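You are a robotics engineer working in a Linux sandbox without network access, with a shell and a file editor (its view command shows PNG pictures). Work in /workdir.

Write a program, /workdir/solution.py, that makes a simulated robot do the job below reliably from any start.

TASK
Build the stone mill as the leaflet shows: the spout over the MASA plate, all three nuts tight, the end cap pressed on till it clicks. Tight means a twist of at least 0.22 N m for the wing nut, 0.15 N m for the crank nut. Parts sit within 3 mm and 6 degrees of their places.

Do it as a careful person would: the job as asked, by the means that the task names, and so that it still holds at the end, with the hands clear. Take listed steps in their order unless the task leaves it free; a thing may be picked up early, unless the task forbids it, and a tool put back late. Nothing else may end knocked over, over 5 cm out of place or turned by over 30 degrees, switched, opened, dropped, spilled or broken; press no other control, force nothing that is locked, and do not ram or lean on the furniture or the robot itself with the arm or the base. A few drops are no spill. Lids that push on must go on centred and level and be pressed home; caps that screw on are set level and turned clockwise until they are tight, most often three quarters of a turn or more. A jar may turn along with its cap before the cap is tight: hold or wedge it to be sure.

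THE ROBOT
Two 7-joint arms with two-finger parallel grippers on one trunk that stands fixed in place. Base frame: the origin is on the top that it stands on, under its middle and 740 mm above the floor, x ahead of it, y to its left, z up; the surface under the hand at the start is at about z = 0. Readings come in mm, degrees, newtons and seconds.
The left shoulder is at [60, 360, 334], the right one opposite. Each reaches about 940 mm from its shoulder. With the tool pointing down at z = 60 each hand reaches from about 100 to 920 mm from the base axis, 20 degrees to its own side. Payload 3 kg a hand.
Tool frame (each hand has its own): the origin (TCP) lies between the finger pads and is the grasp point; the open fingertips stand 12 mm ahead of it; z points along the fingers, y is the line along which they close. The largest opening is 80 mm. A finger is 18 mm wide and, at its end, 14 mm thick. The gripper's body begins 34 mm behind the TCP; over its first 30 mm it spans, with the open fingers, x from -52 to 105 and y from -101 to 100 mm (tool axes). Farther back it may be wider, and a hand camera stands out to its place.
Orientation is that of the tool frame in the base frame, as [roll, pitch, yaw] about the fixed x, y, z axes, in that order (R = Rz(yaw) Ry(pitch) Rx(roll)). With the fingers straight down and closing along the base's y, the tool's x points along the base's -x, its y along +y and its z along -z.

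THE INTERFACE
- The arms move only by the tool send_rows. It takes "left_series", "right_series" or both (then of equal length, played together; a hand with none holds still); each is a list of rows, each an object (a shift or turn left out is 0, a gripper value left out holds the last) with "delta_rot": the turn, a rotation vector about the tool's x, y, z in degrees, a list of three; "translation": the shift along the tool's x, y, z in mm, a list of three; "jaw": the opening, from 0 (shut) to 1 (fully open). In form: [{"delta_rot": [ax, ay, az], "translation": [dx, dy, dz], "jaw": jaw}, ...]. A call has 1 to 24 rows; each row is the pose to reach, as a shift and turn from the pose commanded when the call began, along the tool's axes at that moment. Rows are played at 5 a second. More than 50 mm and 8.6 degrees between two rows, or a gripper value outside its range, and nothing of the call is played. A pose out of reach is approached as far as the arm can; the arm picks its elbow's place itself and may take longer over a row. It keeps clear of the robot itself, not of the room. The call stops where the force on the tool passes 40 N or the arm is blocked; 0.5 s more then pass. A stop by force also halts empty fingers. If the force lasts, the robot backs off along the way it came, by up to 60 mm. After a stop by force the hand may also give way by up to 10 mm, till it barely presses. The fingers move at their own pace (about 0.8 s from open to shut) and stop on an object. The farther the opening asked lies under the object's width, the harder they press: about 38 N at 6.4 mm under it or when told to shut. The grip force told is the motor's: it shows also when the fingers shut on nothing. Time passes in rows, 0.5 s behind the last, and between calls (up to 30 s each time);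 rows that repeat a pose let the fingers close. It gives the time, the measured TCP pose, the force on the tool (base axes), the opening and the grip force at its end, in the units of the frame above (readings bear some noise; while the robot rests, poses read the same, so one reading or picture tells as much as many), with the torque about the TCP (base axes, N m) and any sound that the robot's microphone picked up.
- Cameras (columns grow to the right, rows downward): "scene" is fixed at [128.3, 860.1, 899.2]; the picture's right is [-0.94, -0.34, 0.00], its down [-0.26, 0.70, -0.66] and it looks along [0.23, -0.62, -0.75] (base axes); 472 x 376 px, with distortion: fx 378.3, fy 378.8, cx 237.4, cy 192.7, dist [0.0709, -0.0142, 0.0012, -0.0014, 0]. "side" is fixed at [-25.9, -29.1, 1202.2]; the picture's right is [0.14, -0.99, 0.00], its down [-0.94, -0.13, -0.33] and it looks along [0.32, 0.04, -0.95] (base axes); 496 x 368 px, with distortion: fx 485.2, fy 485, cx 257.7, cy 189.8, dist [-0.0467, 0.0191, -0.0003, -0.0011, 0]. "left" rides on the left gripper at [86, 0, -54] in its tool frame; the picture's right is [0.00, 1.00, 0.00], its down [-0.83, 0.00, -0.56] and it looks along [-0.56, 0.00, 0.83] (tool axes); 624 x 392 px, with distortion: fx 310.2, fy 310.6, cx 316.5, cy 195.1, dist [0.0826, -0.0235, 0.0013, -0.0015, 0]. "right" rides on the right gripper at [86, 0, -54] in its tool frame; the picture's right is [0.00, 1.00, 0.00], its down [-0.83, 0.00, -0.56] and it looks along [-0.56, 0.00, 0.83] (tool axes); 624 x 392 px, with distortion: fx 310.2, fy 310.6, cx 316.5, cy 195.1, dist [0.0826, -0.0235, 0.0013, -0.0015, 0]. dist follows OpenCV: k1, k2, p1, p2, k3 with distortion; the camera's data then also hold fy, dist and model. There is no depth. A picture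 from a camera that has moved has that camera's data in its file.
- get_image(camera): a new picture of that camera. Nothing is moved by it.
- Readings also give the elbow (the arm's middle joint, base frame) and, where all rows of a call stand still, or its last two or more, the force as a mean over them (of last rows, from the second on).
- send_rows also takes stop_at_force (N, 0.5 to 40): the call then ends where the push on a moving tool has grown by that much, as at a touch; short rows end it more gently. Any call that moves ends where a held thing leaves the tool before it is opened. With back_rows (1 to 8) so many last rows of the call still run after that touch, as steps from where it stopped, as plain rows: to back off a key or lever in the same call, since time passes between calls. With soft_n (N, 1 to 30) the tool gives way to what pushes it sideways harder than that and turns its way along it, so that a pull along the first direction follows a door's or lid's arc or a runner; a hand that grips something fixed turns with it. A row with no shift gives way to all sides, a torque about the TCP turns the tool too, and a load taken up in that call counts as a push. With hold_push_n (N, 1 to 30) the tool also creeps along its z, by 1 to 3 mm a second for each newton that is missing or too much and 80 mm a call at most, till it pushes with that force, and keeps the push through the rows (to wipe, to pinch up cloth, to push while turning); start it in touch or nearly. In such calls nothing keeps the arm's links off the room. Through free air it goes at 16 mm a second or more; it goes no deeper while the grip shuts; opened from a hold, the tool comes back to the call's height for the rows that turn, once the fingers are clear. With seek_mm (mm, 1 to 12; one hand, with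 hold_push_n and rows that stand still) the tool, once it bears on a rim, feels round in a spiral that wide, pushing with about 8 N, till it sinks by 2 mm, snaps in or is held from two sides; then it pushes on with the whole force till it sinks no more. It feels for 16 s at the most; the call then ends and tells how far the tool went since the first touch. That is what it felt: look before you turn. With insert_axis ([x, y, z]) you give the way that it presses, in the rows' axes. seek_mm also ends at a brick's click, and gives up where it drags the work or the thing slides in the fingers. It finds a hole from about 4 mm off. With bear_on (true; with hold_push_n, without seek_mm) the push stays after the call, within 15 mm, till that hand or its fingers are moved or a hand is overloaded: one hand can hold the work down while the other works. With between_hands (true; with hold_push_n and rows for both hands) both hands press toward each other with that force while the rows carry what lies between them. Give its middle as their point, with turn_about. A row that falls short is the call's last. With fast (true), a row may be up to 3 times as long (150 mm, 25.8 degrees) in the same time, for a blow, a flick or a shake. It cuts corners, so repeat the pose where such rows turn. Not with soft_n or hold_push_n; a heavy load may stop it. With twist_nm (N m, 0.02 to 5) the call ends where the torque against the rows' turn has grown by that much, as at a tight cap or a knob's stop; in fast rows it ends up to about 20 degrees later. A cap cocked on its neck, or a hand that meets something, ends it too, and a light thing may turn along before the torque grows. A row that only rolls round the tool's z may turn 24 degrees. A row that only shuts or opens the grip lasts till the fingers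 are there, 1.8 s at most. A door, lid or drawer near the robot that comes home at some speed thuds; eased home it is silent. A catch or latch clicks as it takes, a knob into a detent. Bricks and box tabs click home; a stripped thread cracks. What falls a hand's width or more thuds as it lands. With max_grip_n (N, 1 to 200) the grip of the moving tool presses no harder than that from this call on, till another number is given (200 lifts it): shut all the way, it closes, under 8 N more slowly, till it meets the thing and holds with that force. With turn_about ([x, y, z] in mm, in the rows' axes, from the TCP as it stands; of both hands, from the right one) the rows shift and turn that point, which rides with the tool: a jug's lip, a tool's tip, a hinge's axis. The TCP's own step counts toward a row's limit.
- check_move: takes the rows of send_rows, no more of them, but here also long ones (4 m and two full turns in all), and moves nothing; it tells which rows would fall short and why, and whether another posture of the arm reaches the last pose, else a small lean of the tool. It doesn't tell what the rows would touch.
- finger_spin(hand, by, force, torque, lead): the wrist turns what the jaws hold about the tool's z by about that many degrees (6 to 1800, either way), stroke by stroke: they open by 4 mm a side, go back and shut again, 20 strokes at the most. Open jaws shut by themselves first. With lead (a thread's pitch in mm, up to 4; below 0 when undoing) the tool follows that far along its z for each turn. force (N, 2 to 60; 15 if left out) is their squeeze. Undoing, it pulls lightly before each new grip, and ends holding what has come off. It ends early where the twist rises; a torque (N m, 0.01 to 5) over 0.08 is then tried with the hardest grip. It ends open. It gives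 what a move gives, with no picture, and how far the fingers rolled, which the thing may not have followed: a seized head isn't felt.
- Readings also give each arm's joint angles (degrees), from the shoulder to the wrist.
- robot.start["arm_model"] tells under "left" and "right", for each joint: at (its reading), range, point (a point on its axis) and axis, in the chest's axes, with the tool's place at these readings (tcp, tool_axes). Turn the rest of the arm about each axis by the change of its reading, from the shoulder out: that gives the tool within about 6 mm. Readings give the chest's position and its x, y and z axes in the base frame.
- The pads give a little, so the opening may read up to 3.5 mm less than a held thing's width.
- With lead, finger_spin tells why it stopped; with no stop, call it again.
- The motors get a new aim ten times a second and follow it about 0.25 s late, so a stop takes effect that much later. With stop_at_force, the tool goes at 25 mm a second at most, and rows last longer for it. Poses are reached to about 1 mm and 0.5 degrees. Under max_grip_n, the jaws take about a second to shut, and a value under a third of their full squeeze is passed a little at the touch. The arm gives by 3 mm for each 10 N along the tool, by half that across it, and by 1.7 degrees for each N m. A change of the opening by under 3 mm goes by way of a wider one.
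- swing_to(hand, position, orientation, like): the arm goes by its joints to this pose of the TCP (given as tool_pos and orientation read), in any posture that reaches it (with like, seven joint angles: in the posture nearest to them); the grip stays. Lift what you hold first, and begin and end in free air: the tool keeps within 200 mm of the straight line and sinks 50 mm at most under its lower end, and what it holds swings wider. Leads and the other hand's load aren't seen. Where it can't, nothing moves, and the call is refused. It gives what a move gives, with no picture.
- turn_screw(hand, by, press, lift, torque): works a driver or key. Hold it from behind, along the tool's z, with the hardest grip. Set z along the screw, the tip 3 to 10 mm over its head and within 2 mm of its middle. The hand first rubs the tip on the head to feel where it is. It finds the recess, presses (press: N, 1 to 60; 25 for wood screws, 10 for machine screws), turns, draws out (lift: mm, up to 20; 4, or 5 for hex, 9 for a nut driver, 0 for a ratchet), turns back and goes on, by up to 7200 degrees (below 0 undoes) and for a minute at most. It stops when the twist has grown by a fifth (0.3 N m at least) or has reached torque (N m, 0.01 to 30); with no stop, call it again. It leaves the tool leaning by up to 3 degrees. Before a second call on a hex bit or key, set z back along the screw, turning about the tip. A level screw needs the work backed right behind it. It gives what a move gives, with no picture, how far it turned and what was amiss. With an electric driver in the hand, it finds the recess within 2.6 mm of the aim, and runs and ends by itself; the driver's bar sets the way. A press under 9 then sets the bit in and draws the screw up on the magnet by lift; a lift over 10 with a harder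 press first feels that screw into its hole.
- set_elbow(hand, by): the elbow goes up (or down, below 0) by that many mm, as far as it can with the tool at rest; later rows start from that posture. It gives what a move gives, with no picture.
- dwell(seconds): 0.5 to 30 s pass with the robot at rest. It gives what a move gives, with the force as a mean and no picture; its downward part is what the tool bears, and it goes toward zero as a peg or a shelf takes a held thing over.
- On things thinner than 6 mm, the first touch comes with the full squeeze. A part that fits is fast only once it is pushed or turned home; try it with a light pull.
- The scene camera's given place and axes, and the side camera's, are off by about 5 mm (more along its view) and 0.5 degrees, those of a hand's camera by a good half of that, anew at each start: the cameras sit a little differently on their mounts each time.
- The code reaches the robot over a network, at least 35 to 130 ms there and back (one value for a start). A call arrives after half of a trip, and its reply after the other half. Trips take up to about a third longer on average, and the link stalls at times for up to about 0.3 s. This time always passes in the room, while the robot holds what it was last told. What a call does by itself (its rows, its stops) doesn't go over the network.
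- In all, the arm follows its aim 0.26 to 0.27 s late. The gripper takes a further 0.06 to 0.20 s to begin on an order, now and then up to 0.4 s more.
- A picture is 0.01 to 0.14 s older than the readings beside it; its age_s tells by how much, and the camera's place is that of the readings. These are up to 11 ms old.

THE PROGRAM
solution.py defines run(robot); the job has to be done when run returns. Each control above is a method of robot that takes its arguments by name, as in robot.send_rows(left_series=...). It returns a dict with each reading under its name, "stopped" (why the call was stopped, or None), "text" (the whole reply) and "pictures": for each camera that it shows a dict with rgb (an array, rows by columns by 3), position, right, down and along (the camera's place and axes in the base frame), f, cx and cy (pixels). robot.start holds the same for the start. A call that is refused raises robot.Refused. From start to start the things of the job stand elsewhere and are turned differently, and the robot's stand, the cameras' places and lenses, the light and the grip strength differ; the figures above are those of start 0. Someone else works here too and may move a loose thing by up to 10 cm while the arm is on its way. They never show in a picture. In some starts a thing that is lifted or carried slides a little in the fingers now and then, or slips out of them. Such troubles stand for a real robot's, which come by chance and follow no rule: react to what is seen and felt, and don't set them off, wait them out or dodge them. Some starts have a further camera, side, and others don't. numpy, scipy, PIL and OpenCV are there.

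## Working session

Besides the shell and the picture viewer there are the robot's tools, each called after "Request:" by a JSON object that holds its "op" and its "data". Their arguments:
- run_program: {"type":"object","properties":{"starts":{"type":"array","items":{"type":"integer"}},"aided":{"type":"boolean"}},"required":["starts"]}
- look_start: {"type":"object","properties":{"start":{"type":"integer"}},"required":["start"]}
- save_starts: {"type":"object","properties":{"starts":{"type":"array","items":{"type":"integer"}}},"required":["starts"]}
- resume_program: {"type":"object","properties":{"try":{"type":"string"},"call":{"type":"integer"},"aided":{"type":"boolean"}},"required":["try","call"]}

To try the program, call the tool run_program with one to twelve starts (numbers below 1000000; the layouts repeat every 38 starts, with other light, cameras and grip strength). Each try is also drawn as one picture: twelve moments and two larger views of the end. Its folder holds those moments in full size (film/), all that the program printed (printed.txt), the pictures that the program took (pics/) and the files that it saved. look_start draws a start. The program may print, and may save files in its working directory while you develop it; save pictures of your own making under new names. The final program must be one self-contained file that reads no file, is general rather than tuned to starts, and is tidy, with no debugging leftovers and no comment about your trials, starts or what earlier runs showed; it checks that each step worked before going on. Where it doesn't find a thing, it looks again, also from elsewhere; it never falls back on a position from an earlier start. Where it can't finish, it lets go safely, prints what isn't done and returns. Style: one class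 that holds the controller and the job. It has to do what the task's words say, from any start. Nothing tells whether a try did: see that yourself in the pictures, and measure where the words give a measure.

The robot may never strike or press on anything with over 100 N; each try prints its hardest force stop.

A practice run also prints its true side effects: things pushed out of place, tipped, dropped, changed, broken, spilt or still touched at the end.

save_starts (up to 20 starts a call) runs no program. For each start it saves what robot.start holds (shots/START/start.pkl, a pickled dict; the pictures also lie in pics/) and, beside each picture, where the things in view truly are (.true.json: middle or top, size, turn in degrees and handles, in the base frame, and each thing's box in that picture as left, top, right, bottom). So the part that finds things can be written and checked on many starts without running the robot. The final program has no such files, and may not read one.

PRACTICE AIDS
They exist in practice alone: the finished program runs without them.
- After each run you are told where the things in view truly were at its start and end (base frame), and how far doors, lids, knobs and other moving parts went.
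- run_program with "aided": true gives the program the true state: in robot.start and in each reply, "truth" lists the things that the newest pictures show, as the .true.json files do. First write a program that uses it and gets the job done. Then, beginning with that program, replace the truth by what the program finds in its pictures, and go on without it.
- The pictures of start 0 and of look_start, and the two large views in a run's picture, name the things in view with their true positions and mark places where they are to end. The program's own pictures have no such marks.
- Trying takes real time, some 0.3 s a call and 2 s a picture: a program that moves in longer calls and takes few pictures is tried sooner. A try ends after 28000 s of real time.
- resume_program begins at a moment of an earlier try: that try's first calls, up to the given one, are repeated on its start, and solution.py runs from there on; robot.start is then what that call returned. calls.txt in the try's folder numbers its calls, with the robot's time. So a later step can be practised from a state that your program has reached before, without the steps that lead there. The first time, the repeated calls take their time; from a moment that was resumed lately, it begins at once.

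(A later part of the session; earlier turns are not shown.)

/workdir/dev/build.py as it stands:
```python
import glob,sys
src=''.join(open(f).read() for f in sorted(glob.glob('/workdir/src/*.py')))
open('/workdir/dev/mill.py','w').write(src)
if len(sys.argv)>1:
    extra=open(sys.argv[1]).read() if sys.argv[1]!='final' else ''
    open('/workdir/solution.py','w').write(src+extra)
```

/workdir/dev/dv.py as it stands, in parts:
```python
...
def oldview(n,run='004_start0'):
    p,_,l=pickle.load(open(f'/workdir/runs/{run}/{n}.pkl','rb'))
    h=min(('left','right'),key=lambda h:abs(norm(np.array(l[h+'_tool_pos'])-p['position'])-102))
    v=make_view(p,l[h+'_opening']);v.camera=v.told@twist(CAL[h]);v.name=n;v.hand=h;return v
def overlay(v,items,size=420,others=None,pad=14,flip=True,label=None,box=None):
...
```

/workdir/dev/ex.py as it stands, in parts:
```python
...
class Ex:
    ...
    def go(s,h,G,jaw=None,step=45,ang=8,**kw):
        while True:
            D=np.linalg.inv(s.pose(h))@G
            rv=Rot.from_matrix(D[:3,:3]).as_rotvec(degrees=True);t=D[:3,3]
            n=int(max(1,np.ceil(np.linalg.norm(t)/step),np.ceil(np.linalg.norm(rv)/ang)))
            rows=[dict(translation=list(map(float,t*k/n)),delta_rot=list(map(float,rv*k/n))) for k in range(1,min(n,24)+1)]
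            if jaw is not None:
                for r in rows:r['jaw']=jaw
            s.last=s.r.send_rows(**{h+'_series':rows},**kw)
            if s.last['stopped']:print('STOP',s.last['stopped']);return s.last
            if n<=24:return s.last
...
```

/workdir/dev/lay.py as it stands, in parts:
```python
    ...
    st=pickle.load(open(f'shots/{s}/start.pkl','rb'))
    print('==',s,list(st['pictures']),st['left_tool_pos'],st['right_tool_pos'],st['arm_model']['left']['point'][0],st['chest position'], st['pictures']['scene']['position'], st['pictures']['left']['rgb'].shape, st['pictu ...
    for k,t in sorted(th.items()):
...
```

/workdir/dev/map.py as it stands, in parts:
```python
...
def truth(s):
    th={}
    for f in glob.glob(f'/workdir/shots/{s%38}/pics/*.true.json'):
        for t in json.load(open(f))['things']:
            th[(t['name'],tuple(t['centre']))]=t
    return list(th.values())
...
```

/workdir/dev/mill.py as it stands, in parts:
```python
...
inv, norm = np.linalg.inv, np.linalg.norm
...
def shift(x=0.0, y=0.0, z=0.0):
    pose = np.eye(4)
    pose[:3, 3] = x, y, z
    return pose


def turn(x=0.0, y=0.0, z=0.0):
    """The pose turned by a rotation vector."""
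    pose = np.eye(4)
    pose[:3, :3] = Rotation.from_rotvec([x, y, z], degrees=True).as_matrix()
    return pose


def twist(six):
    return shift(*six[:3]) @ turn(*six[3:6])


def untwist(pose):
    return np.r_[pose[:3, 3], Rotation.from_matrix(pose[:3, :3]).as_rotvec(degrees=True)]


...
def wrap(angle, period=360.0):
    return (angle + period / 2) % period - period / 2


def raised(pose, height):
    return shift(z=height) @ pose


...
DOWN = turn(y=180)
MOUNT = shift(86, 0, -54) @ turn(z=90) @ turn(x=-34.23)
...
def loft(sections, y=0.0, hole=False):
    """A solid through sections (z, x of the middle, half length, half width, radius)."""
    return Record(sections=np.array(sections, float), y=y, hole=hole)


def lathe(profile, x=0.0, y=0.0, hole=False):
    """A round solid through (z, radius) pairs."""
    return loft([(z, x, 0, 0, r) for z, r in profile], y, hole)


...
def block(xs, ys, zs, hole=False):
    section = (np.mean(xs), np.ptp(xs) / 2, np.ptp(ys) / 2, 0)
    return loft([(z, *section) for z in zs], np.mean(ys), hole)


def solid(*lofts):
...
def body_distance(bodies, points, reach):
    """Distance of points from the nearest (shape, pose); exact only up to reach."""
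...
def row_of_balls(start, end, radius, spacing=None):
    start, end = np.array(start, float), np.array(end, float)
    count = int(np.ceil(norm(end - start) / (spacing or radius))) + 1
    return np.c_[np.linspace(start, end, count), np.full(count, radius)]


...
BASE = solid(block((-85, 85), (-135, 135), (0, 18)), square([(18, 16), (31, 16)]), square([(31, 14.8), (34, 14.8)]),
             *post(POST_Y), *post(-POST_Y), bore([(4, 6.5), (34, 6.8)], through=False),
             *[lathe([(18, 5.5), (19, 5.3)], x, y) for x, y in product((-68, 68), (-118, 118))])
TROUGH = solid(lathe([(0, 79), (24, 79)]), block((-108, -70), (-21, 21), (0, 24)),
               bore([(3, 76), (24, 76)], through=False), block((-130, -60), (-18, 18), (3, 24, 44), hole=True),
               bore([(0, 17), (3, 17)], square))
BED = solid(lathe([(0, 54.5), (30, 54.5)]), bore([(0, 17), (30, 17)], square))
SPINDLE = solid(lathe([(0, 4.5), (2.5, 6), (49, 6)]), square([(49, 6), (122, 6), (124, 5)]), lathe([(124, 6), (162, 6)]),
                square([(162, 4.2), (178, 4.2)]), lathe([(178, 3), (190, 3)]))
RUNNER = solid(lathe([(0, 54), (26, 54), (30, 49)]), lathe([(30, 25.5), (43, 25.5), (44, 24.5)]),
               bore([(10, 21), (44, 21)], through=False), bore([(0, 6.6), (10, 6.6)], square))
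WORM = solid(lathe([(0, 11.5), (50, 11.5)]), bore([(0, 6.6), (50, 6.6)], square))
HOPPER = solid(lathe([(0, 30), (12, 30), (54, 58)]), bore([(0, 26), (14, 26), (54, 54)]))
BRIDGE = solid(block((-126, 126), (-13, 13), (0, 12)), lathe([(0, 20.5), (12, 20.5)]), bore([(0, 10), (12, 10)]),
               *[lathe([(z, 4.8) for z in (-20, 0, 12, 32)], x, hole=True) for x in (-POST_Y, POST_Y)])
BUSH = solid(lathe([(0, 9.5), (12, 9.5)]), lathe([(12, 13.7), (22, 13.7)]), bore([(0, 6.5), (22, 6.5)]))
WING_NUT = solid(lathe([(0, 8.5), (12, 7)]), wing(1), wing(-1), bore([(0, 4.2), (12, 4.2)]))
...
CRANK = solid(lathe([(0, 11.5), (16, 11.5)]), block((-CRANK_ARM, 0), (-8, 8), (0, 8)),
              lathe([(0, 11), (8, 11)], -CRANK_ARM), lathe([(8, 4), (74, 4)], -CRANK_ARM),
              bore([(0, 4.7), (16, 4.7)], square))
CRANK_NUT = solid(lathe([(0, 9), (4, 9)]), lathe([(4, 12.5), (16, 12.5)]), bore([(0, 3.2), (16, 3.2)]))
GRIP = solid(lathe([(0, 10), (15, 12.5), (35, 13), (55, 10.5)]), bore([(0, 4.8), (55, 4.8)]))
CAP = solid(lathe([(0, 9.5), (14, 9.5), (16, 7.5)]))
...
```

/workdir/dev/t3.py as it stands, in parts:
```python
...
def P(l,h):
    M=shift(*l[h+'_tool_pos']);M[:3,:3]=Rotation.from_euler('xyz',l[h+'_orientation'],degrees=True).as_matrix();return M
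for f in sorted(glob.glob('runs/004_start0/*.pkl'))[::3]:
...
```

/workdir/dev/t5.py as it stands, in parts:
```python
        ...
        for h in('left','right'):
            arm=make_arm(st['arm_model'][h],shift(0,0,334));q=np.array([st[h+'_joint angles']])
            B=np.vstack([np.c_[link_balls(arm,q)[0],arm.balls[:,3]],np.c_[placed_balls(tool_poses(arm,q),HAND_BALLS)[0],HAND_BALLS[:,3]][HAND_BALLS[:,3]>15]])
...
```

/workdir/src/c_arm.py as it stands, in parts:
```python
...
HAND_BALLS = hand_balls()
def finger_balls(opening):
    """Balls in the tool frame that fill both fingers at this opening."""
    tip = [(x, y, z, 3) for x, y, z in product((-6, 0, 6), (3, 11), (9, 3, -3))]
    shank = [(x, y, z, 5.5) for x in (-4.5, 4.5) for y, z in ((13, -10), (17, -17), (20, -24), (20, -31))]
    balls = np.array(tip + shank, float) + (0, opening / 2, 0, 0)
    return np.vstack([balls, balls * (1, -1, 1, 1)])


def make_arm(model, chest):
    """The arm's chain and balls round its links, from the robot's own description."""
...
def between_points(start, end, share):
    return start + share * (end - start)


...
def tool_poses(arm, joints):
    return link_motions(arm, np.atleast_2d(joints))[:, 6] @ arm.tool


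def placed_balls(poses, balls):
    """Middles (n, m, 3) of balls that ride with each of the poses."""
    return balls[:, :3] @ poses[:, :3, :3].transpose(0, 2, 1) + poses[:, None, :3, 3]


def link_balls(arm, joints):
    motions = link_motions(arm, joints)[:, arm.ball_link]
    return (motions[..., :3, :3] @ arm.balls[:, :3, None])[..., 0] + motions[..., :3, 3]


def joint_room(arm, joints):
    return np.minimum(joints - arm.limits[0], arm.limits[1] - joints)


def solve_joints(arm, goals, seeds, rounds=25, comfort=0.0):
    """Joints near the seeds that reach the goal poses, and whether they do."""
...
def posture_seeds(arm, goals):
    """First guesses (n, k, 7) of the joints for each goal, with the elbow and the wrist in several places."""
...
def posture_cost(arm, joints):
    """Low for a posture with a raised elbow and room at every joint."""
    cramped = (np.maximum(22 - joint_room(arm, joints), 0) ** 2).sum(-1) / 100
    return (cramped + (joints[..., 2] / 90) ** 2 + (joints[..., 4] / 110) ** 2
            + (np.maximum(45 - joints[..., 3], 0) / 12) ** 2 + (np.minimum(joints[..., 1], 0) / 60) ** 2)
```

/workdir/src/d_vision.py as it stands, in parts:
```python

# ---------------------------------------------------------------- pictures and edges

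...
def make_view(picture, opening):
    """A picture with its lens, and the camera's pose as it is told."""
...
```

View /workdir/v/a.png

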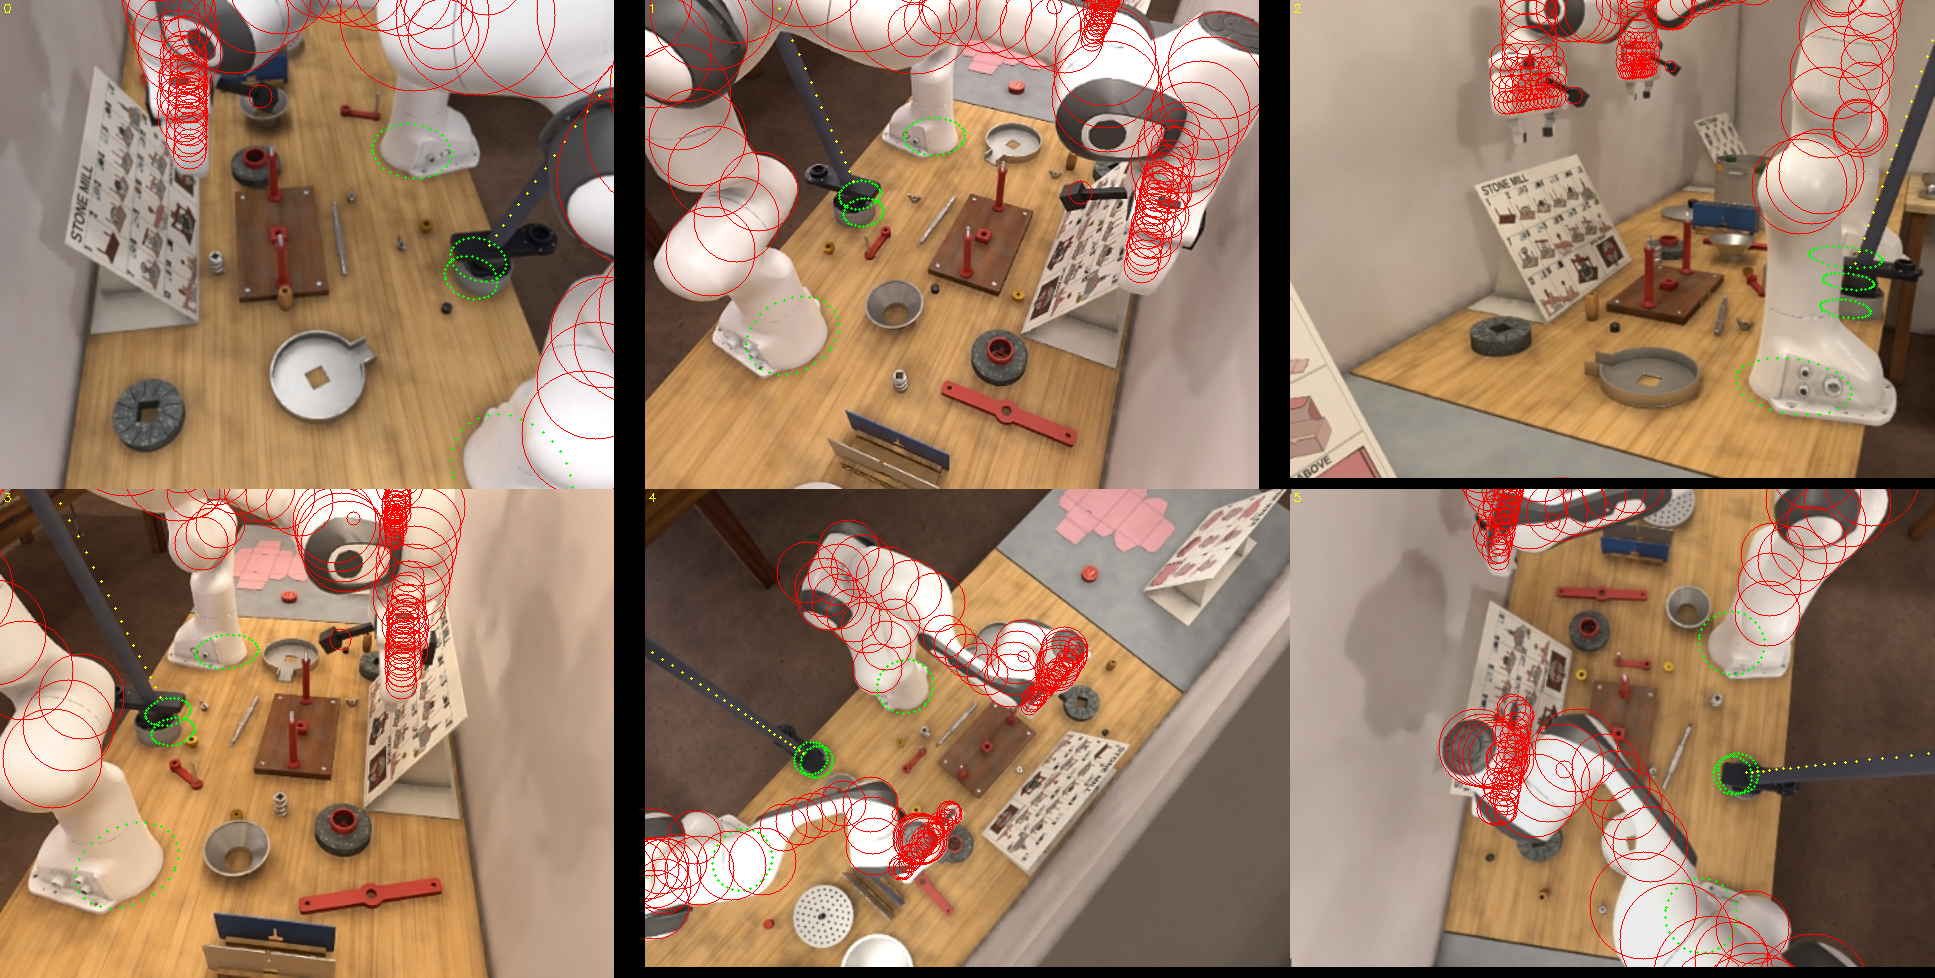

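```bash
cd /workdir; cat >> src/c_arm.py <<'E'


HAND_HULL = np.vstack([row_of_balls((0, -70, -70), (0, 70, -70), 42, 35), row_of_balls((0, -35, -8), (0, 35, -8), 25, 35),
                       row_of_balls((0, 0, -135), (0, 0, -245), 50, 55), row_of_balls((0, -70, -125), (0, 70, -125), 32, 140),
                       row_of_balls((87, 0, -66), (87, 0, -66), 22)])
POLE = solid(lathe([(0, 52), (85, 52)]), block((-115, 58), (-28, 28), (85, 118)),
             loft([(110, 0, 0, 0, 22), (850, -165, 0, 0, 22)]), block((-200, -70), (-70, 70), (830, 940)))
PEDESTAL = solid(lathe([(0, 76), (60, 70), (140, 58), (280, 58)]),
                 loft([(0, -70, 55, 65, 30), (90, -45, 35, 35, 30), (140, -10, 20, 20, 30)]))


def ball_gaps(middles, radii, other_middles, other_radii):
    """The least gap between two sets of balls, for each of n placings."""
    apart = norm(middles[:, :, None] - other_middles[:, None], axis=-1)
    return (apart - radii[:, None] - other_radii).min((1, 2))
E
cat > src/m_motion.py <<'E'


# ---------------------------------------------------------------- the controller and the job

class Trouble(Exception):
    """A step went wrong; the message says how."""


class MillBuilder:
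    HANDS = ("left", "right")

    def __init__(self, robot):
        self.robot = robot
        self.state = dict(robot.start)
        chest = shift(*self.state["chest position"])
        chest[:3, :3] = Rotation.from_matrix(np.array(self.state["chest axes"]).T).as_matrix()
        self.arms = {hand: make_arm(self.state["arm_model"][hand], chest) for hand in self.HANDS}
        self.stand = [(POLE, np.eye(4))] + [(PEDESTAL, shift(*arm.shoulder[:2])) for arm in self.arms.values()]
        self.mount = {hand: np.eye(4) for hand in self.HANDS}
        self.load = {hand: None for hand in self.HANDS}
        self.random = np.random.default_rng(0)
        self.parts, self.fixtures, self.wall = {}, {}, 900.0

    # ------------------------------------------------------------ readings and single moves

    def call(self, control, **arguments):
        reply = getattr(self.robot, control)(**arguments)
        self.state.update(reply)
        return reply

    def tool(self, hand):
        pose = shift(*self.state[hand + "_tool_pos"])
        pose[:3, :3] = Rotation.from_euler("xyz", self.state[hand + "_orientation"], degrees=True).as_matrix()
        return pose

    def joints(self, hand):
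        return np.array(self.state[hand + "_joint angles"], float)

    def opening(self, hand):
        return float(self.state[hand + "_opening"])

    def other(self, hand):
        return self.HANDS[hand == "left"]

    def look(self, hand):
        view = make_view(self.robot.get_image(camera=hand)["pictures"][hand], self.opening(hand))
        view.hand, view.reading = hand, self.tool(hand)
        view.camera = view.told @ self.mount[hand]
        return view

    def play(self, hand, steps, opening=None, **options):
        """Plays poses given in the tool's frame; returns why the robot stopped, if it did."""
        rows = [dict(translation=six[:3].tolist(), delta_rot=six[3:].tolist()) for six in map(untwist, steps)]
        if opening is not None:
            for row in rows:
                row["jaw"] = float(np.clip(opening / 80, 0, 1))
        return self.call("send_rows", **{hand + "_series": rows}, **options)["stopped"]

    def glide(self, hand, goal, pace=30.0, opening=None, **options):
        """Moves straight to a pose at so many mm a row."""
        while True:
            way = untwist(inv(self.tool(hand)) @ goal)
            count = int(np.ceil(max(norm(way[:3]) / pace, norm(way[3:]) / 7, 1)))
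            stopped = self.play(hand, [twist(way * k / count) for k in range(1, min(count, 24) + 1)], opening, **options)
            if stopped or count <= 24 or norm(untwist(inv(self.tool(hand)) @ goal)) > 0.99 * norm(way):
                return stopped

    def settle(self, hand, goal, within=0.3, **options):
        """Corrects the pose until the reading agrees with the goal."""
        for _ in range(4):
            miss = untwist(inv(self.tool(hand)) @ goal)
            if norm(miss[:3]) < within and norm(miss[3:]) < within:
                return None
            stopped = self.glide(hand, goal, **options)
            if stopped:
                return stopped
        return None

    def set_jaws(self, hand, opening, **options):
        return self.play(hand, [np.eye(4)], opening, **options)

    # ------------------------------------------------------------ room to move

    def bodies(self, without=()):
        held = [load.name for load in self.load.values() if load]
        parts = [(part.shape, part.pose) for name, part in self.parts.items()
                 if part.pose is not None and name not in without and name not in held]
        return parts + [body for name, body in self.fixtures.items() if name not in without]

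    def gaps(self, middles, radii, bodies, table=True):
        """The least gap between balls and the room, for each of n placings."""
        gap = np.minimum(body_distance(bodies, middles, radii + 40), self.wall - middles[..., 0])
        if table:
            gap = np.minimum(gap, middles[..., 2])
        return np.minimum((gap - radii).min(-1), 40)

    def hand_gaps(self, poses, opening, without=(), extra=()):
        balls = np.vstack([HAND_BALLS, finger_balls(opening)])
        return self.gaps(placed_balls(poses, balls), balls[:, 3], self.bodies(without) + self.stand + list(extra))

    def robot_balls(self, hand, joints):
        arm = self.arms[hand]
        middles = np.concatenate([link_balls(arm, joints), placed_balls(tool_poses(arm, joints), HAND_HULL)], 1)
        return middles, np.r_[arm.balls[:, 3], HAND_HULL[:, 3]], np.r_[arm.ball_link, [6] * len(HAND_HULL)]

    def arm_gaps(self, hand, joints, partner=True):
        """The least gap between the arm's links and the room, its own trunk and the other arm."""
        middles, radii, links = self.robot_balls(hand, joints)
        moving, far, trunk = (links > 1) & (links < 6), links > 3, links == 1
        gap = self.gaps(middles[:, moving], radii[moving], self.bodies() + self.stand)
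        gap = np.minimum(gap, self.gaps(middles[:, trunk], radii[trunk], self.stand[:1]))
        gap = np.minimum(gap, ball_gaps(middles[:, far], radii[far], middles[:, trunk], radii[trunk]) + 12)
        others, other_radii, other_links = self.robot_balls(self.other(hand), self.joints(self.other(hand))[None])
        heeded = partner | (np.arange(len(other_radii)) < 3)
        return np.minimum(gap, ball_gaps(middles, radii, others[:, heeded], other_radii[heeded]) - 10)

    def travel_gaps(self, hand, joints, partner=True):
        poses = tool_poses(self.arms[hand], joints)
        gap = np.minimum(self.arm_gaps(hand, joints, partner), self.hand_gaps(poses, self.opening(hand)))
        load = self.load[hand]
        if load:
            balls = self.parts[load.name].balls
            middles = placed_balls(poses @ load.pose, balls)
            others, radii, _ = self.robot_balls(self.other(hand), self.joints(self.other(hand))[None])
            gap = np.minimum(gap, self.gaps(middles, balls[:, 3], self.bodies() + self.stand))
            gap = np.minimum(gap, ball_gaps(middles, balls[:, 3], others, radii))
        return gap

    def postures(self, hand, chains, partner=False):
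        """The best joints for each chain of poses (n, k, 4, 4) that the arm can follow, and their costs."""
        arm, count = self.arms[hand], len(chains)
        seeds = posture_seeds(arm, chains[:, 0])
        owner = np.repeat(np.arange(count), seeds.shape[1])
        joints, reached = solve_joints(arm, chains[owner, 0], seeds.reshape(-1, 7), comfort=0.5)
        owner, joints = owner[reached], joints[reached]
        first, cost = joints, np.zeros(len(owner))
        for k in range(chains.shape[1]):
            if not len(owner):
                break
            moved, reached = solve_joints(arm, chains[owner, k], joints, rounds=6 * (k > 0))
            gap = self.arm_gaps(hand, moved, partner)
            cost = np.maximum(cost, posture_cost(arm, moved) + (np.maximum(30 - gap, 0) / 20) ** 2)
            good = reached & (gap > 8) & (joint_room(arm, moved).min(1) > 3) & (np.abs(moved - joints).max(1) < 50)
            owner, joints, first, cost = owner[good], moved[good], first[good], cost[good]
        cost = cost + np.abs(first - self.joints(hand)).sum(1) / 2000
        best, costs = np.zeros((count, 7)), np.full(count, np.inf)
        for k in np.argsort(-cost):
            best[owner[k]], costs[owner[k]] = first[k], cost[k]
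        return best, costs

    def plan_path(self, hand, goal, partner=True):
        """Joint waypoints from here to the goal that keep clear of everything, or None."""
        arm, start = self.arms[hand], self.joints(hand)
        ends = np.array([start, goal])
        end_gaps = self.travel_gaps(hand, ends, partner)

        def free(a, b):
            way = np.linspace(a, b, int(np.abs(b - a).max() / 2) + 2)
            away = np.abs(way[:, None] - ends).max(2)
            needed = np.minimum((end_gaps - 2 + 0.8 * away).min(1), 25)
            return all((self.travel_gaps(hand, way[k::3], partner) > needed[k::3]).all() for k in range(min(3, len(way))))

        if free(start, goal):
            return [goal]
        trees = [[(start, None)], [(goal, None)]]
        lifts = [(side, height) for height in (70, 160, 260) for side in (0, 1)]
        for attempt in range(400):
            side = lifts[attempt][0] if attempt < len(lifts) else attempt % 2
            if attempt < len(lifts):
                parent = len(trees[side]) - 1
                pose = raised(tool_poses(arm, ends[side])[0], lifts[attempt][1])
                node = solve_joints(arm, pose[None], trees[side][parent][0][None], comfort=0.3)[0][0]
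            else:
                wish = between_points(start, goal, self.random.random()) + self.random.normal(0, 30, 7) - (0, 20, 0, 20, 0, 0, 0)
                wish = np.clip(wish, arm.limits[0] + 8, arm.limits[1] - 8)
                parent = int(np.argmin([norm(wish - joints) for joints, _ in trees[side]]))
                near = trees[side][parent][0]
                node = between_points(near, wish, min(1, self.random.uniform(15, 70) / norm(wish - near)))
            if not free(trees[side][parent][0], node):
                continue
            trees[side].append((node, parent))
            mate = int(np.argmin([norm(node - joints) for joints, _ in trees[1 - side]]))
            if free(node, trees[1 - side][mate][0]):
                halves = [[], []]
                for which, k in ((side, len(trees[side]) - 1), (1 - side, mate)):
                    while k is not None:
                        halves[which].append(trees[which][k][0])
                        k = trees[which][k][1]
                path, short = halves[0][::-1] + halves[1], [0]
                while short[-1] < len(path) - 1:
                    at = short[-1]
                    short.append(next(k for k in range(len(path) - 1, at, -1) if k == at + 1 or free(path[at], path[k])))
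                return [path[k] for k in short[1:]]
        return None

    def swing(self, hand, joints, splits=2):
        pose = tool_poses(self.arms[hand], joints)[0]
        angles = Rotation.from_matrix(pose[:3, :3]).as_euler("xyz", degrees=True)
        try:
            stopped = self.call("swing_to", hand=hand, position=pose[:3, 3].tolist(), orientation=angles.tolist(),
                                like=joints.tolist())["stopped"]
        except self.robot.Refused as refusal:
            if not splits:
                raise Trouble(f"the {hand} arm cannot swing there: {refusal}") from None
            self.swing(hand, (self.joints(hand) + joints) / 2, splits - 1)
            return self.swing(hand, joints, splits - 1)
        if stopped:
            raise Trouble(f"the {hand} arm was stopped on its way: {stopped}")

    def travel(self, hand, goal):
        """Takes the arm to these joints, first sending the other arm away if it is near."""
        if not self.load[self.other(hand)] and self.crowded(hand, goal):
            self.park(self.other(hand))
        path = self.plan_path(hand, goal)
        if path is None:
            raise Trouble(f"there is no free way for the {hand} arm")
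        for joints in path:
            self.swing(hand, joints)

    def crowded(self, hand, goal):
        middles, radii, _ = self.robot_balls(hand, np.linspace(self.joints(hand), goal, 12))
        others, other_radii, _ = self.robot_balls(self.other(hand), self.joints(self.other(hand))[None])
        return ball_gaps(middles, radii, others, other_radii).min() < 120

    def park(self, hand):
        """Folds the arm away to its own side."""
        goal = np.array([-65, -15, 0, 115, 0, 80, np.clip(self.joints(hand)[6], -120, 30)], float)
        if np.abs(goal - self.joints(hand)).max() > 10:
            for joints in self.plan_path(hand, goal) or ():
                self.swing(hand, joints)

    def reach(self, hand, choices, costs=0.0):
        """Travels to the best of several tool poses; returns its index, or None if none can be reached."""
        choices = np.array(choices)
        fits = np.flatnonzero(self.hand_gaps(choices, self.opening(hand)) > 10)
        if not len(fits):
            return None
        joints, effort = self.postures(hand, choices[fits, None])
        effort = effort + (costs + np.zeros(len(choices)))[fits] + np.abs(joints - self.joints(hand)).max(1) / 200
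        if np.isinf(effort.min()):
            return None
        self.travel(hand, joints[effort.argmin()])
        return fits[effort.argmin()]
E
cat >> src/d_vision.py <<'E'


def viewpoint(target, away, elevation=90.0, bearing=0.0):
    """The tool pose whose camera looks at the target from so far away, facing along the bearing."""
    facing = turn(z=bearing) @ turn(y=elevation - 55.77) @ DOWN @ MOUNT
    facing[:3, 3] = np.array(target) - away * facing[:3, 2]
    return facing @ inv(MOUNT)
E
cat > dev/hook_base.py <<'E'


import pickle,time,os,json
np.set_printoptions(precision=1,suppress=True,linewidth=200)
TSH={'masa trough':(TROUGH,turn(z=90)@shift(14.5,0,-12)),'bed stone':(BED,shift(z=-15)),'runner stone':(RUNNER,shift(z=-22)),'feed worm':(WORM,shift(z=-25)),'corn hopper':(HOPPER,shift(z=-27)),'mill bridge':(BRIDGE,shift(z=-6)),'bearing bush':(BUSH,shift(z=-11)),'mill crank':(CRANK,turn(z=180)@shift(37.5,0,-37)),'crank grip':(GRIP,shift(z=-27.5)),'wing nut':(WING_NUT,shift(z=-10.5)),'crank nut':(CRANK_NUT,shift(z=-8)),'end cap':(CAP,shift(z=-8)),'mill spindle':(SPINDLE,turn(y=-90)@shift(z=-96))}
class Dev(MillBuilder):
    nv=0
    def call(self,control,**a):
        t=time.time();h=a.get('hand') or ('left' if 'left_series' in a else 'right');t0=self.state['t']
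        try:r=super().call(control,**a)
        except self.robot.Refused as e:
            print('  REFUSED',control,e);raise
        s=self.state;x=''
        if control=='swing_to':x=f"like err {np.abs(self.joints(h)-a['like']).max():.1f} pos err {self.tool(h)[:3,3]-a['position']} q {self.joints(h)}"
        print(f"  {s['t']:.1f} {control} {h[0]} {s['t']-t0:.1f}s/{time.time()-t:.1f} {s[h+'_tool_pos']} {s[h+'_orientation']} F{s[h+'_force']} o{s[h+'_opening']} {x} {r['stopped'] or ''}")
        return r
    def look(self,hand,tag=''):
        v=super().look(hand);v.tag=tag
        d={k:x for k,x in vars(v).items() if k!='tones'};d['rgb']=cv2.imencode('.png',v.rgb)[1]
        pickle.dump(d,open(f'v{self.nv:03d}_{tag}.pkl','wb'));self.nv+=1
        return v
E
cat > dev/h1.py <<'E'

def run(robot):
    b=Dev(robot);b.wall=745
    import sys;sys.path.insert(0,'/workdir/dev')
    from map import truth
    for k,t in enumerate(truth(0)):
        P=shift(*t['centre'])@turn(z=t['yaw'])
        if t['name'] in TSH:b.fixtures[k]=(TSH[t['name']][0],P@TSH[t['name']][1])
    b.fixtures['base']=(BASE,shift(385,80))
    b.fixtures['leaf']=(solid(loft([(0,0,97,210,0),(265,35,10,210,0)])),shift(633,89))
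    b.fixtures['div']=(solid(block((-100,100),(-60,20),(0,90))),shift(415,-426))
    def shot(h,tag,p,d,el,azs=range(0,360,15),pref=None):
        t=time.time()
        k=b.reach(h,[viewpoint(p,d,el,a) for a in azs],0 if pref is None else np.array([(wrap(a-pref)/20)**2 for a in azs]))
        print(tag,None if k is None else list(azs)[k],round(time.time()-t,1))
        if k is not None:b.look(h,tag)
    L,R='left','right'
    shot(L,'base',(385,80,90),300,56,pref=0)
    shot(L,'base',(385,80,90),300,60,pref=60)
    shot(L,'base',(385,80,60),300,75,pref=-90)
    shot(L,'post',(385,192,150),130,15,pref=-90)
    shot(L,'post',(385,-32,150),130,25,pref=-45)
    shot(L,'post',(385,192,150),130,56,pref=0)
    P=b.tool(L)
    for d in((.5,0,0),(.5,0,0),(-.5,0,0),(0,.3,0),(0,.3,0),(0,-2,0),(0,0,10),(0,0,-10),(0,0,0),(0,0,0)):
        print(d);b.play(L,[shift(*d)])
    print(b.state['text'])
    shot(L,'boss',(385,80,30),125,85,pref=0)
    shot(L,'trough',(275,455,10),200,20)
    shot(L,'grip',(265,251,28),130,15)
    shot(L,'cap',(310,282,8),125,15)
    shot(L,'bed',(532,442,15),180,15)
    shot(R,'bush',(149,203,11),125,15)
    shot(R,'bush',(149,203,11),125,56)
    shot(R,'bush',(149,203,11),135,85)
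    shot(L,'wing',(179,20,10),125,15,pref=-44)
    shot(L,'wing',(179,20,10),125,56,pref=-44)
    shot(L,'wing',(179,20,10),130,85,pref=-44)
    shot(L,'cnut',(150,-97,8),125,15)
    shot(L,'crank',(272,-91,30),170,15,pref=-124)
    shot(L,'hopper',(259,-252,27),190,12)
    shot(R,'runner',(470,-247,22),180,12)
    shot(R,'worm',(693,-181,25),150,40)
    shot(R,'worm',(693,-181,25),160,56)
    shot(R,'worm',(693,-181,25),180,80)
    shot(R,'bridge',(590,-360,6),220,80,pref=-90)
    b.park(L)
    b.reach(R,[shift(400,-100,400)@DOWN]);b.set_jaws(R,30)
    for az,el in((-90,0),(-90,20),(-60,0)):
        q,c=b.postures(L,viewpoint((380,-100,460),330,el,az)[None,None],True)
        if np.isfinite(c[0]):
            for j in b.plan_path(L,q[0]):b.swing(L,j)
            b.look(L,'hand');print('R',b.tool(R).round(3).tolist())
    b.glide(R,shift(400,-100,400)@turn(z=-90)@DOWN);b.look(L,'hand');print('R',b.tool(R).round(3).tolist())
E
cat dev/hook_base.py dev/h1.py > dev/_h.py; python3 dev/build.py dev/_h.py; python3 -c "import solution"
```

```text
(no output)
```

Request:
{"op": "run_program", "data": {"starts": [0]}}

```text
start 0: the program crashed; ended at 69 s after 48 calls; force stops 0; side effects: none; picture: runs/005_start0/film.png
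truly, at the start (base frame, mm): masa trough middle [291.0, 456.0, 12.0], turned 93.0 degrees; bed stone middle [532.0, 442.0, 15.0], turned 131.0 degrees; mill spindle middle [250.0, 106.0, 6.0], turned 103.0 degrees; runner stone middle [470.0, -247.0, 22.0], turned -100.0 degrees; feed worm middle [693.0, -181.0, 25.0], turned -89.0 degrees; corn hopper middle [259.0, -252.0, 27.0], turned 144.0 degrees; mill bridge middle [590.0, -360.0, 6.0], turned -178.0 degrees; bearing bush middle [149.0, 203.0, 11.0], turned -142.0 degrees; mill crank middle [272.0, -91.0, 37.0], turned 146.0 degrees; crank grip middle [265.0, 251.0, 28.0], turned -81.0 degrees; wing nut middle [179.0, 20.0, 11.0], turned -134.0 degrees; wing nut middle [505.0, 181.0, 11.0], turned 79.0 degrees; crank nut middle [150.0, -97.0, 8.0], turned -125.0 degrees; end cap middle [310.0, 282.0, 8.0], turned 92.0 degrees; stone mill leaflet middle [633.0, 89.0, 133.0], turned -91.0 degrees; narrow divider middle [415.0, -426.0, 48.0], turned 0.0 degrees
truly, at the end (base frame, mm): masa trough middle [291.0, 456.0, 12.0], turned 93.0 degrees; bed stone middle [532.0, 442.0, 15.0], turned 131.0 degrees; mill spindle middle [250.0, 106.0, 6.0], turned 103.0 degrees; runner stone middle [470.0, -247.0, 22.0], turned -100.0 degrees; feed worm middle [693.0, -181.0, 25.0], turned -89.0 degrees; corn hopper middle [259.0, -252.0, 27.0], turned 144.0 degrees; mill bridge middle [590.0, -360.0, 6.0], turned -178.0 degrees; bearing bush middle [149.0, 203.0, 11.0], turned -142.0 degrees; mill crank middle [272.0, -91.0, 37.0], turned 146.0 degrees; crank grip middle [265.0, 251.0, 28.0], turned -81.0 degrees; wing nut middle [179.0, 20.0, 11.0], turned -134.0 degrees; wing nut middle [505.0, 181.0, 11.0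], turned 79.0 degrees; crank nut middle [150.0, -97.0, 8.0], turned -125.0 degrees; end cap middle [310.0, 282.0, 8.0], turned 92.0 degrees
 5.9s/3.0 [159.3, 185.4, 318.7] [179.7, 40.6, -60.2] F[0.6, -0.4, -0.1] o79.9 like err 0.5 pos err [0.1 0.  0.1] q [-26.4  29.5 103.5 140.8   2.5  17.5 -50.8] 
  59.7 swing_to r 2.2s/1.8 [159.4, 185.6, 58.3] [179.9, 40.8, -59.9] F[-1.3, 0.0, -0.2] o79.9 like err 2.5 pos err [ 0.2  0.2 -0.3] q [ 18.9  50.7  50.4 138.5  -5.1 -13.1 -64.2] 
bush 120 5.4
  62.2 swing_to l 2.5s/1.3 [261.4, 793.3, 468.2] [179.8, 0.1, 125.1] F[0.4, -0.1, -0.5] o80.2 like err 2.7 pos err [-0.8 -0.2 -0. ] q [ -62.3  -15.2   -2.4  115.3   -0.5   79.8 -119.5] 
  64.2 swing_to r 2.0s/1.4 [159.5, 185.4, 218.3] [179.7, 40.6, -60.2] F[1.0, 0.5, 0.3] o79.9 like err 2.0 pos err [-0.1 -0.2 -0.6] q [ -5.9  33.9  79.2 143.6  -3.7   3.9 -52.7] 
  REFUSED swing_to it found no way there; nothing moved
  66.7 swing_to r 2.5s/1.3 [129.5, 174.4, 81.3] [-164.2, 12.5, 16.5] F[-1.2, 0.3, -0.2] o79.9 like err 2.9 pos err [0.1 0.4 0.1] q [  33.7   31.7   42.7  134.5   -6.9   15.2 -117.5] 
  REFUSED swing_to it found no way there; nothing moved
  68.4 swing_to r 1.7s/1.0 [137.4, 172.4, 51.5] [-170.6, 2.3, 52.7] F[0.9, -0.1, -0.6] o79.9 like err 1.1 pos err [ 0.1  0.3 -0.1] q [  53.9   30.1   24.3  130.    -6.7   20.7 -151.2] 
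  REFUSED swing_to it found no way there; nothing moved
Traceback (most recent call last):
  File "solution.py", line 879, in run
    shot(R,'bush',(149,203,11),125,56)
    ~~~~^^^^^^^^^^^^^^^^^^^^^^^^^^^^^^
  File "solution.py", line 859, in shot
    k=b.reach(h,[viewpoint(p,d,el,a) for a in azs],0 if pref is None else np.array([(wrap(a-pref)/20)**2 for a in azs]))
  File "solution.py", line 823, in reach
    self.travel(hand, joints[effort.argmin()])
    ~~~~~~~~~~~^^^^^^^^^^^^^^^^^^^^^^^^^^^^^^^
  File "solution.py", line 799, in travel
    self.swing(hand, joints)
    ~~~~~~~~~~^^^^^^^^^^^^^^
  File "solution.py", line 787, in swing
    return self.swing(hand, joints, splits - 1)
           ~~~~~~~~~~^^^^^^^^^^^^^^^^^^^^^^^^^^
  File "solution.py", line 787, in swing
    return self.swing(hand, joints, splits - 1)
           ~~~~~~~~~~^^^^^^^^^^^^^^^^^^^^^^^^^^
  File "solution.py", line 785, in swing
    raise Trouble(f"the {hand} arm cannot swing there: {refusal}") from None
<run_path>.Trouble: the right arm cannot swing there: it found no way there; nothing moved
```

```bash
cd /workdir; cut -c1-230 runs/005_start0/printed.txt | head -90
```

```text
  2.2 swing_to l 2.2s/1.2 [302.6, 80.2, 284.6] [-180.0, 0.1, -180.0] F[0.3, 0.3, -0.6] o80.2 like err 0.7 pos err [-0.4  0.2  0.2] q [ 48.4 -28.2   0.7 154.4   0.3  53.8  48.9] 
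base 0 1.4
  5.5 swing_to r 3.3s/1.6 [262.0, -793.7, 468.0] [-180.0, -0.2, 102.2] F[-0.2, -0.3, -0.3] o79.9 like err 0.9 pos err [-0.3  0.  -0.3] q [-64.1 -14.9  -0.8 114.8  -0.2  80.2  13. ] 
  7.6 swing_to l 2.1s/1.5 [351.1, 21.0, 289.7] [-180.0, -4.2, -119.8] F[-0.2, 0.2, 0.0] o80.2 like err 2.1 pos err [0.2 0.1 0.1] q [ 38.1 -15.1   9.8 142.    8.3  51.9 102.7] 
base 60 3.3
  12.0 swing_to l 4.4s/2.1 [384.3, 94.1, 270.5] [-180.0, -19.3, 89.8] F[-0.8, -0.5, 0.8] o80.2 like err 2.8 pos err [-0.7 -0.1  0. ] q [ 44.7  -9.8   0.1 137.7 -14.9  66.7 -37.7] 
base 270 2.3
  15.5 swing_to l 3.5s/1.7 [391.6, 216.4, 198.9] [-179.9, 41.0, 75.1] F[0.1, 0.0, 1.0] o80.2 like err 0.4 pos err [ 0.1  0.1 -0. ] q [   5.5  -13.3    2.6  157.7   52.8   55.9 -135.6] 
post 255 2.0
  17.0 swing_to l 1.5s/0.8 [391.4, 216.6, 268.6] [-179.8, 40.9, 75.2] F[0.1, -0.2, -0.9] o80.2 like err 0.9 pos err [-0.1  0.2 -0.1] q [   4.4  -23.4    1.9  155.7   46.5   64.7 -126. ] 
  19.3 swing_to l 2.3s/1.4 [376.6, -17.7, 202.0] [-179.9, 30.7, 119.9] F[0.6, 0.1, 0.3] o80.2 like err 6.1 pos err [-0.2  0.2 -0.5] q [ 46.8   0.   12.5 149.1  66.9   0.6 -67.7] 
post 300 2.4
  22.6 swing_to l 3.3s/1.6 [398.1, 192.3, 203.3] [179.9, -0.4, 179.9] F[0.1, 0.1, -0.2] o80.2 like err 0.9 pos err [ 0.   0.3 -0.1] q [ 25.6 -16.9   0.9 158.4   0.5  38.8  25.9] 
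post 0 1.8
(0.5, 0, 0)
  23.5 send_rows l 0.9s/0.5 [396.9, 191.9, 203.7] [179.9, -0.3, 179.8] F[-0.7, 0.5, 0.0] o80.2  
(0.5, 0, 0)
  24.3 send_rows l 0.8s/0.5 [396.9, 192.0, 203.6] [179.9, -0.3, 179.8] F[-0.2, 0.7, -0.4] o80.2  
(-0.5, 0, 0)
  25.1 send_rows l 0.8s/0.5 [397.3, 191.0, 203.5] [179.9, -0.3, 179.8] F[0.2, -0.2, 0.2] o80.2  
(0, 0.3, 0)
  26.0 send_rows l 0.9s/0.9 [397.3, 191.0, 203.5] [179.9, -0.3, 179.8] F[0.0, -0.1, 0.1] o80.2  
(0, 0.3, 0)
  26.8 send_rows l 0.8s/0.5 [397.0, 192.1, 203.4] [179.9, -0.3, 179.8] F[0.4, 0.5, 0.4] o80.2  
(0, -2, 0)
  27.6 send_rows l 0.8s/0.5 [397.6, 189.8, 203.3] [179.9, -0.4, 179.8] F[-1.4, 0.5, -0.1] o80.2  
(0, 0, 10)
  28.4 send_rows l 0.8s/0.5 [397.6, 190.8, 193.0] [179.9, -0.4, 179.9] F[-0.3, 0.4, -0.6] o80.2  
(0, 0, -10)
  29.2 send_rows l 0.8s/0.5 [397.5, 190.1, 202.8] [179.9, -0.3, 179.8] F[-0.3, -0.3, -0.3] o80.2  
(0, 0, 0)
  30.1 send_rows l 0.9s/0.5 [397.7, 190.0, 203.3] [179.9, -0.3, 179.9] F[0.1, -0.1, -0.4] o80.2  
(0, 0, 0)
  30.9 send_rows l 0.8s/0.5 [397.6, 190.0, 203.3] [179.9, -0.3, 179.8] F[-1.3, 0.7, -0.3] o80.2  
t: 30.9
left_tool_pos: [397.6, 190.0, 203.3]
left_orientation: [179.9, -0.3, 179.8]
left_force: [-1.3, 0.7, -0.3]
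left_mean force: [0.17, 0.12, -0.2]
left_moment: [-0.01, 0.03, -0.01]
left_opening: 80.2
left_grip_force: 0.0
left_joint angles: [25.6, -16.7, 1.2, 158.3, 0.7, 38.7, 26.0]
left_elbow: [48.6, 362.9, 655.7]
right_tool_pos: [262.4, -793.5, 468.1]
right_orientation: [-179.9, -0.2, 102.2]
right_force: [-0.8, 0.5, 0.1]
right_mean force: [-0.13, 0.16, 0.04]
right_moment: [0.0, 0.01, 0.01]
right_opening: 79.9
right_grip_force: 0.0
right_joint angles: [-64.1, -14.9, -0.8, 114.9, -0.2, 80.2, 13.0]
right_elbow: [55.5, -359.3, 663.0]
left joints allow a turn about the tool's z of: [280.0, -100.0]
chest position: [0.1, -0.1, 334.0]
chest axes: [[1.0, 0.0, 0.0], [0.0, 1.0, 0.0], [0.0, 0.0, 1.0]]
  32.2 swing_to l 1.3s/1.0 [398.1, 189.7, 273.8] [180.0, -0.2, 179.9] F[0.8, -0.5, -0.1] o80.2 like err 0.3 pos err [0.1 0.  0.5] q [ 25.3 -25.4   1.4 153.8   0.8  51.8  25.9] 
  34.4 swing_to l 2.2s/1.2 [422.8, 79.8, 65.6] [179.9, -29.2, 179.8] F[-0.7, -0.3, 1.1] o80.2 like err 1.1 pos err [ 0.  -0.2  0.2] q [ 27.8  25.3   5.  126.3  16.   54.7  20.3] 
boss 0 2.4
  36.0 swing_to l 1.6s/0.9 [422.8, 79.8, 135.4] [180.0, -29.0, 179.8] F[-0.5, 0.1, 0.1] o80.2 like err 0.3 pos err [-0.3 -0.1 -0.2] q [ 27.4  16.3   5.1 127.   15.4  62.6  22.2] 
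  41.4 swing_to l 5.4s/3.1 [318.0, 530.2, 85.1] [179.9, 35.9, 59.9] F[-0.3, 0.0, 0.3] o80.2 like err 1.6 pos err [-0.3  0.2  0.2] q [ -39.8    9.6    0.7  149.1   14.4   56.1 -171.1] 
trough 240 4.4
  43.7 swing_to l 2.3s/1.2 [282.8, 268.4, 77.0] [179.8, 40.9, 44.8] F[0.4, 0.9, 0.4] o80.2 like err 6.0 pos err [-0.  -0.4  0.1] q [  -2.1    2.5    8.1  164.9   41.6   49.4 -167. ] 
grip 225 1.4
  46.0 swing_to l 2.3s/1.1 [415.8, 654.6, 169.9] [176.8, 5.2, 48.6] F[0.0, -0.6, 0.4] o80.2 like err 1.4 pos err [-0.9  1.3  0.7] q [ -12.5    3.4  -27.8  140.9    8.4   41.2 -178.1] 
  47.9 swing_to l 1.9s/1.0 [327.2, 291.7, 55.2] [-179.8, 40.8, 30.1] F[0.1, -0.1, 0.5] o80.2 like err 1.9 pos err [-0.4 -0.5 -0.4] q [  -0.1   13.1    3.6  153.6   26.2   52.  -169.7] 
cap 210 2.6
  50.4 swing_to l 2.5s/1.3 [551.3, 513.1, 236.9] [179.7, 40.9, 74.8] F[-0.4, -0.2, 0.4] o80.2 like err 0.6 pos err [0.3 0.1 0. ] q [ -39.3   17.1   12.4  111.6   26.1   81.8 -142.6] 
  51.6 swing_to l 1.2s/0.7 [551.1, 512.9, 76.9] [179.7, 41.0, 74.6] F[1.2, 0.5, -0.5] o80.2 like err 0.5 pos err [ 0.1 -0.1  0. ] q [ -37.8   33.7   11.8  112.7   25.6   65.4 -148.9] 
bed 255 2.4
  57.5 swing_to r 5.9s/3.0 [159.3, 185.4, 318.7] [179.7, 40.6, -60.2] F[0.6, -0.4, -0.1] o79.9 like err 0.5 pos err [0.1 0.  0.1] q [-26.4  29.5 103.5 140.8   2.5  17.5 -50.8] 
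  59.7 swing_to r 2.2s/1.8 [159.4, 185.6, 58.3] [179.9, 40.8, -59.9] F[-1.3, 0.0, -0.2] o79.9 like err 2.5 pos err [ 0.2  0.2 -0.3] q [ 18.9  50.7  50.4 138.5  -5.1 -13.1 -64.2] 
bush 120 5.4
  62.2 swing_to l 2.5s/1.3 [261.4, 793.3, 468.2] [179.8, 0.1, 125.1] F[0.4, -0.1, -0.5] o80.2 like err 2.7 pos err [-0.8 -0.2 -0. ] q [ -62.3  -15.2   -2.4  115.3   -0.5   79.8 -119.5] 
  64.2 swing_to r 2.0s/1.4 [159.5, 185.4, 218.3] [179.7, 40.6, -60.2] F[1.0, 0.5, 0.3] o79.9 like err 2.0 pos err [-0.1 -0.2 -0.6] q [ -5.9  33.9  79.2 143.6  -3.7   3.9 -52.7] 
  REFUSED swing_to it found no way there; nothing moved
  66.7 swing_to r 2.5s/1.3 [129.5, 174.4, 81.3] [-164.2, 12.5, 16.5] F[-1.2, 0.3, -0.2] o79.9 like err 2.9 pos err [0.1 0.4 0.1] q [  33.7   31.7   42.7  134.5   -6.9   15.2 -117.5] 
  REFUSED swing_to it found no way there; nothing moved
  68.4 swing_to r 1.7s/1.0 [137.4, 172.4, 51.5] [-170.6, 2.3, 52.7] F[0.9, -0.1, -0.6] o79.9 like err 1.1 pos err [ 0.1  0.3 -0.1] q [  53.9   30.1   24.3  130.    -6.7   20.7 -151.2] 
  REFUSED swing_to it found no way there; nothing moved
Traceback (most recent call last):
  File "solution.py", line 879, in run
    shot(R,'bush',(149,203,11),125,56)
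    ~~~~^^^^^^^^^^^^^^^^^^^^^^^^^^^^^^
  File "solution.py", line 859, in shot
    k=b.reach(h,[viewpoint(p,d,el,a) for a in azs],0 if pref is None else np.array([(wrap(a-pref)/20)**2 for a in azs]))
```

```bash
cd /workdir; python3 - <<'E'
s=open('src/m_motion.py').read()
a=s.index('    def swing(self');b=s.index('    def travel(self')
s=s[:a]+'''    def swing(self, hand, joints):
        """Goes straight to these joints; where the robot refuses that, the tool follows the same way in rows."""
        pose = tool_poses(self.arms[hand], joints)[0]
        angles = Rotation.from_matrix(pose[:3, :3]).as_euler("xyz", degrees=True)
        try:
            stopped = self.call("swing_to", hand=hand, position=pose[:3, 3].tolist(), orientation=angles.tolist(),
                                like=joints.tolist())["stopped"]
        except self.robot.Refused:
            count = int(np.abs(joints - self.joints(hand)).sum() / 7) + 2
            way = tool_poses(self.arms[hand], np.linspace(self.joints(hand), joints, count))
            stopped = None
            for k in range(1, count, 12):
                steps = [inv(way[k - 1]) @ pose for pose in way[k:k + 12]]
                stopped = stopped or self.play(hand, steps)
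        if stopped:
            raise Trouble(f"the {hand} arm was stopped on its way: {stopped}")

'''+s[b:]
open('src/m_motion.py','w').write(s)
s=open('dev/h1.py').read()
a=s.index("    shot(L,'base',(385,80,90),300,56");b=s.index("    shot(R,'bush',(149,203,11),125,56)")
s=s[:a]+s[b:]
s=s.replace("k=b.reach(h,[viewpoint(p,d,el,a) for a in azs],0 if pref is None else np.array([(wrap(a-pref)/20)**2 for a in azs]))","""try:k=b.reach(h,[viewpoint(p,d,el,a) for a in azs],0 if pref is None else np.array([(wrap(a-pref)/20)**2 for a in azs]))
        except Trouble as e:print(e);return""")
s=s.replace("125,56)\n    shot(R,'bush',(149,203,11),135,85)","125,56,pref=90)\n    shot(R,'bush',(149,203,11),135,85,pref=90)")
open('dev/h1.py','w').write(s)
E
cat > dev/mk.sh <<'E'
#!/bin/bash
cd /workdir; cat dev/hook_base.py $1 > dev/_h.py; python3 dev/build.py dev/_h.py; python3 -c "import solution"; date
E
chmod +x dev/mk.sh; dev/mk.sh dev/h1.py
```

```text
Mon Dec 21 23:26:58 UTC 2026
```

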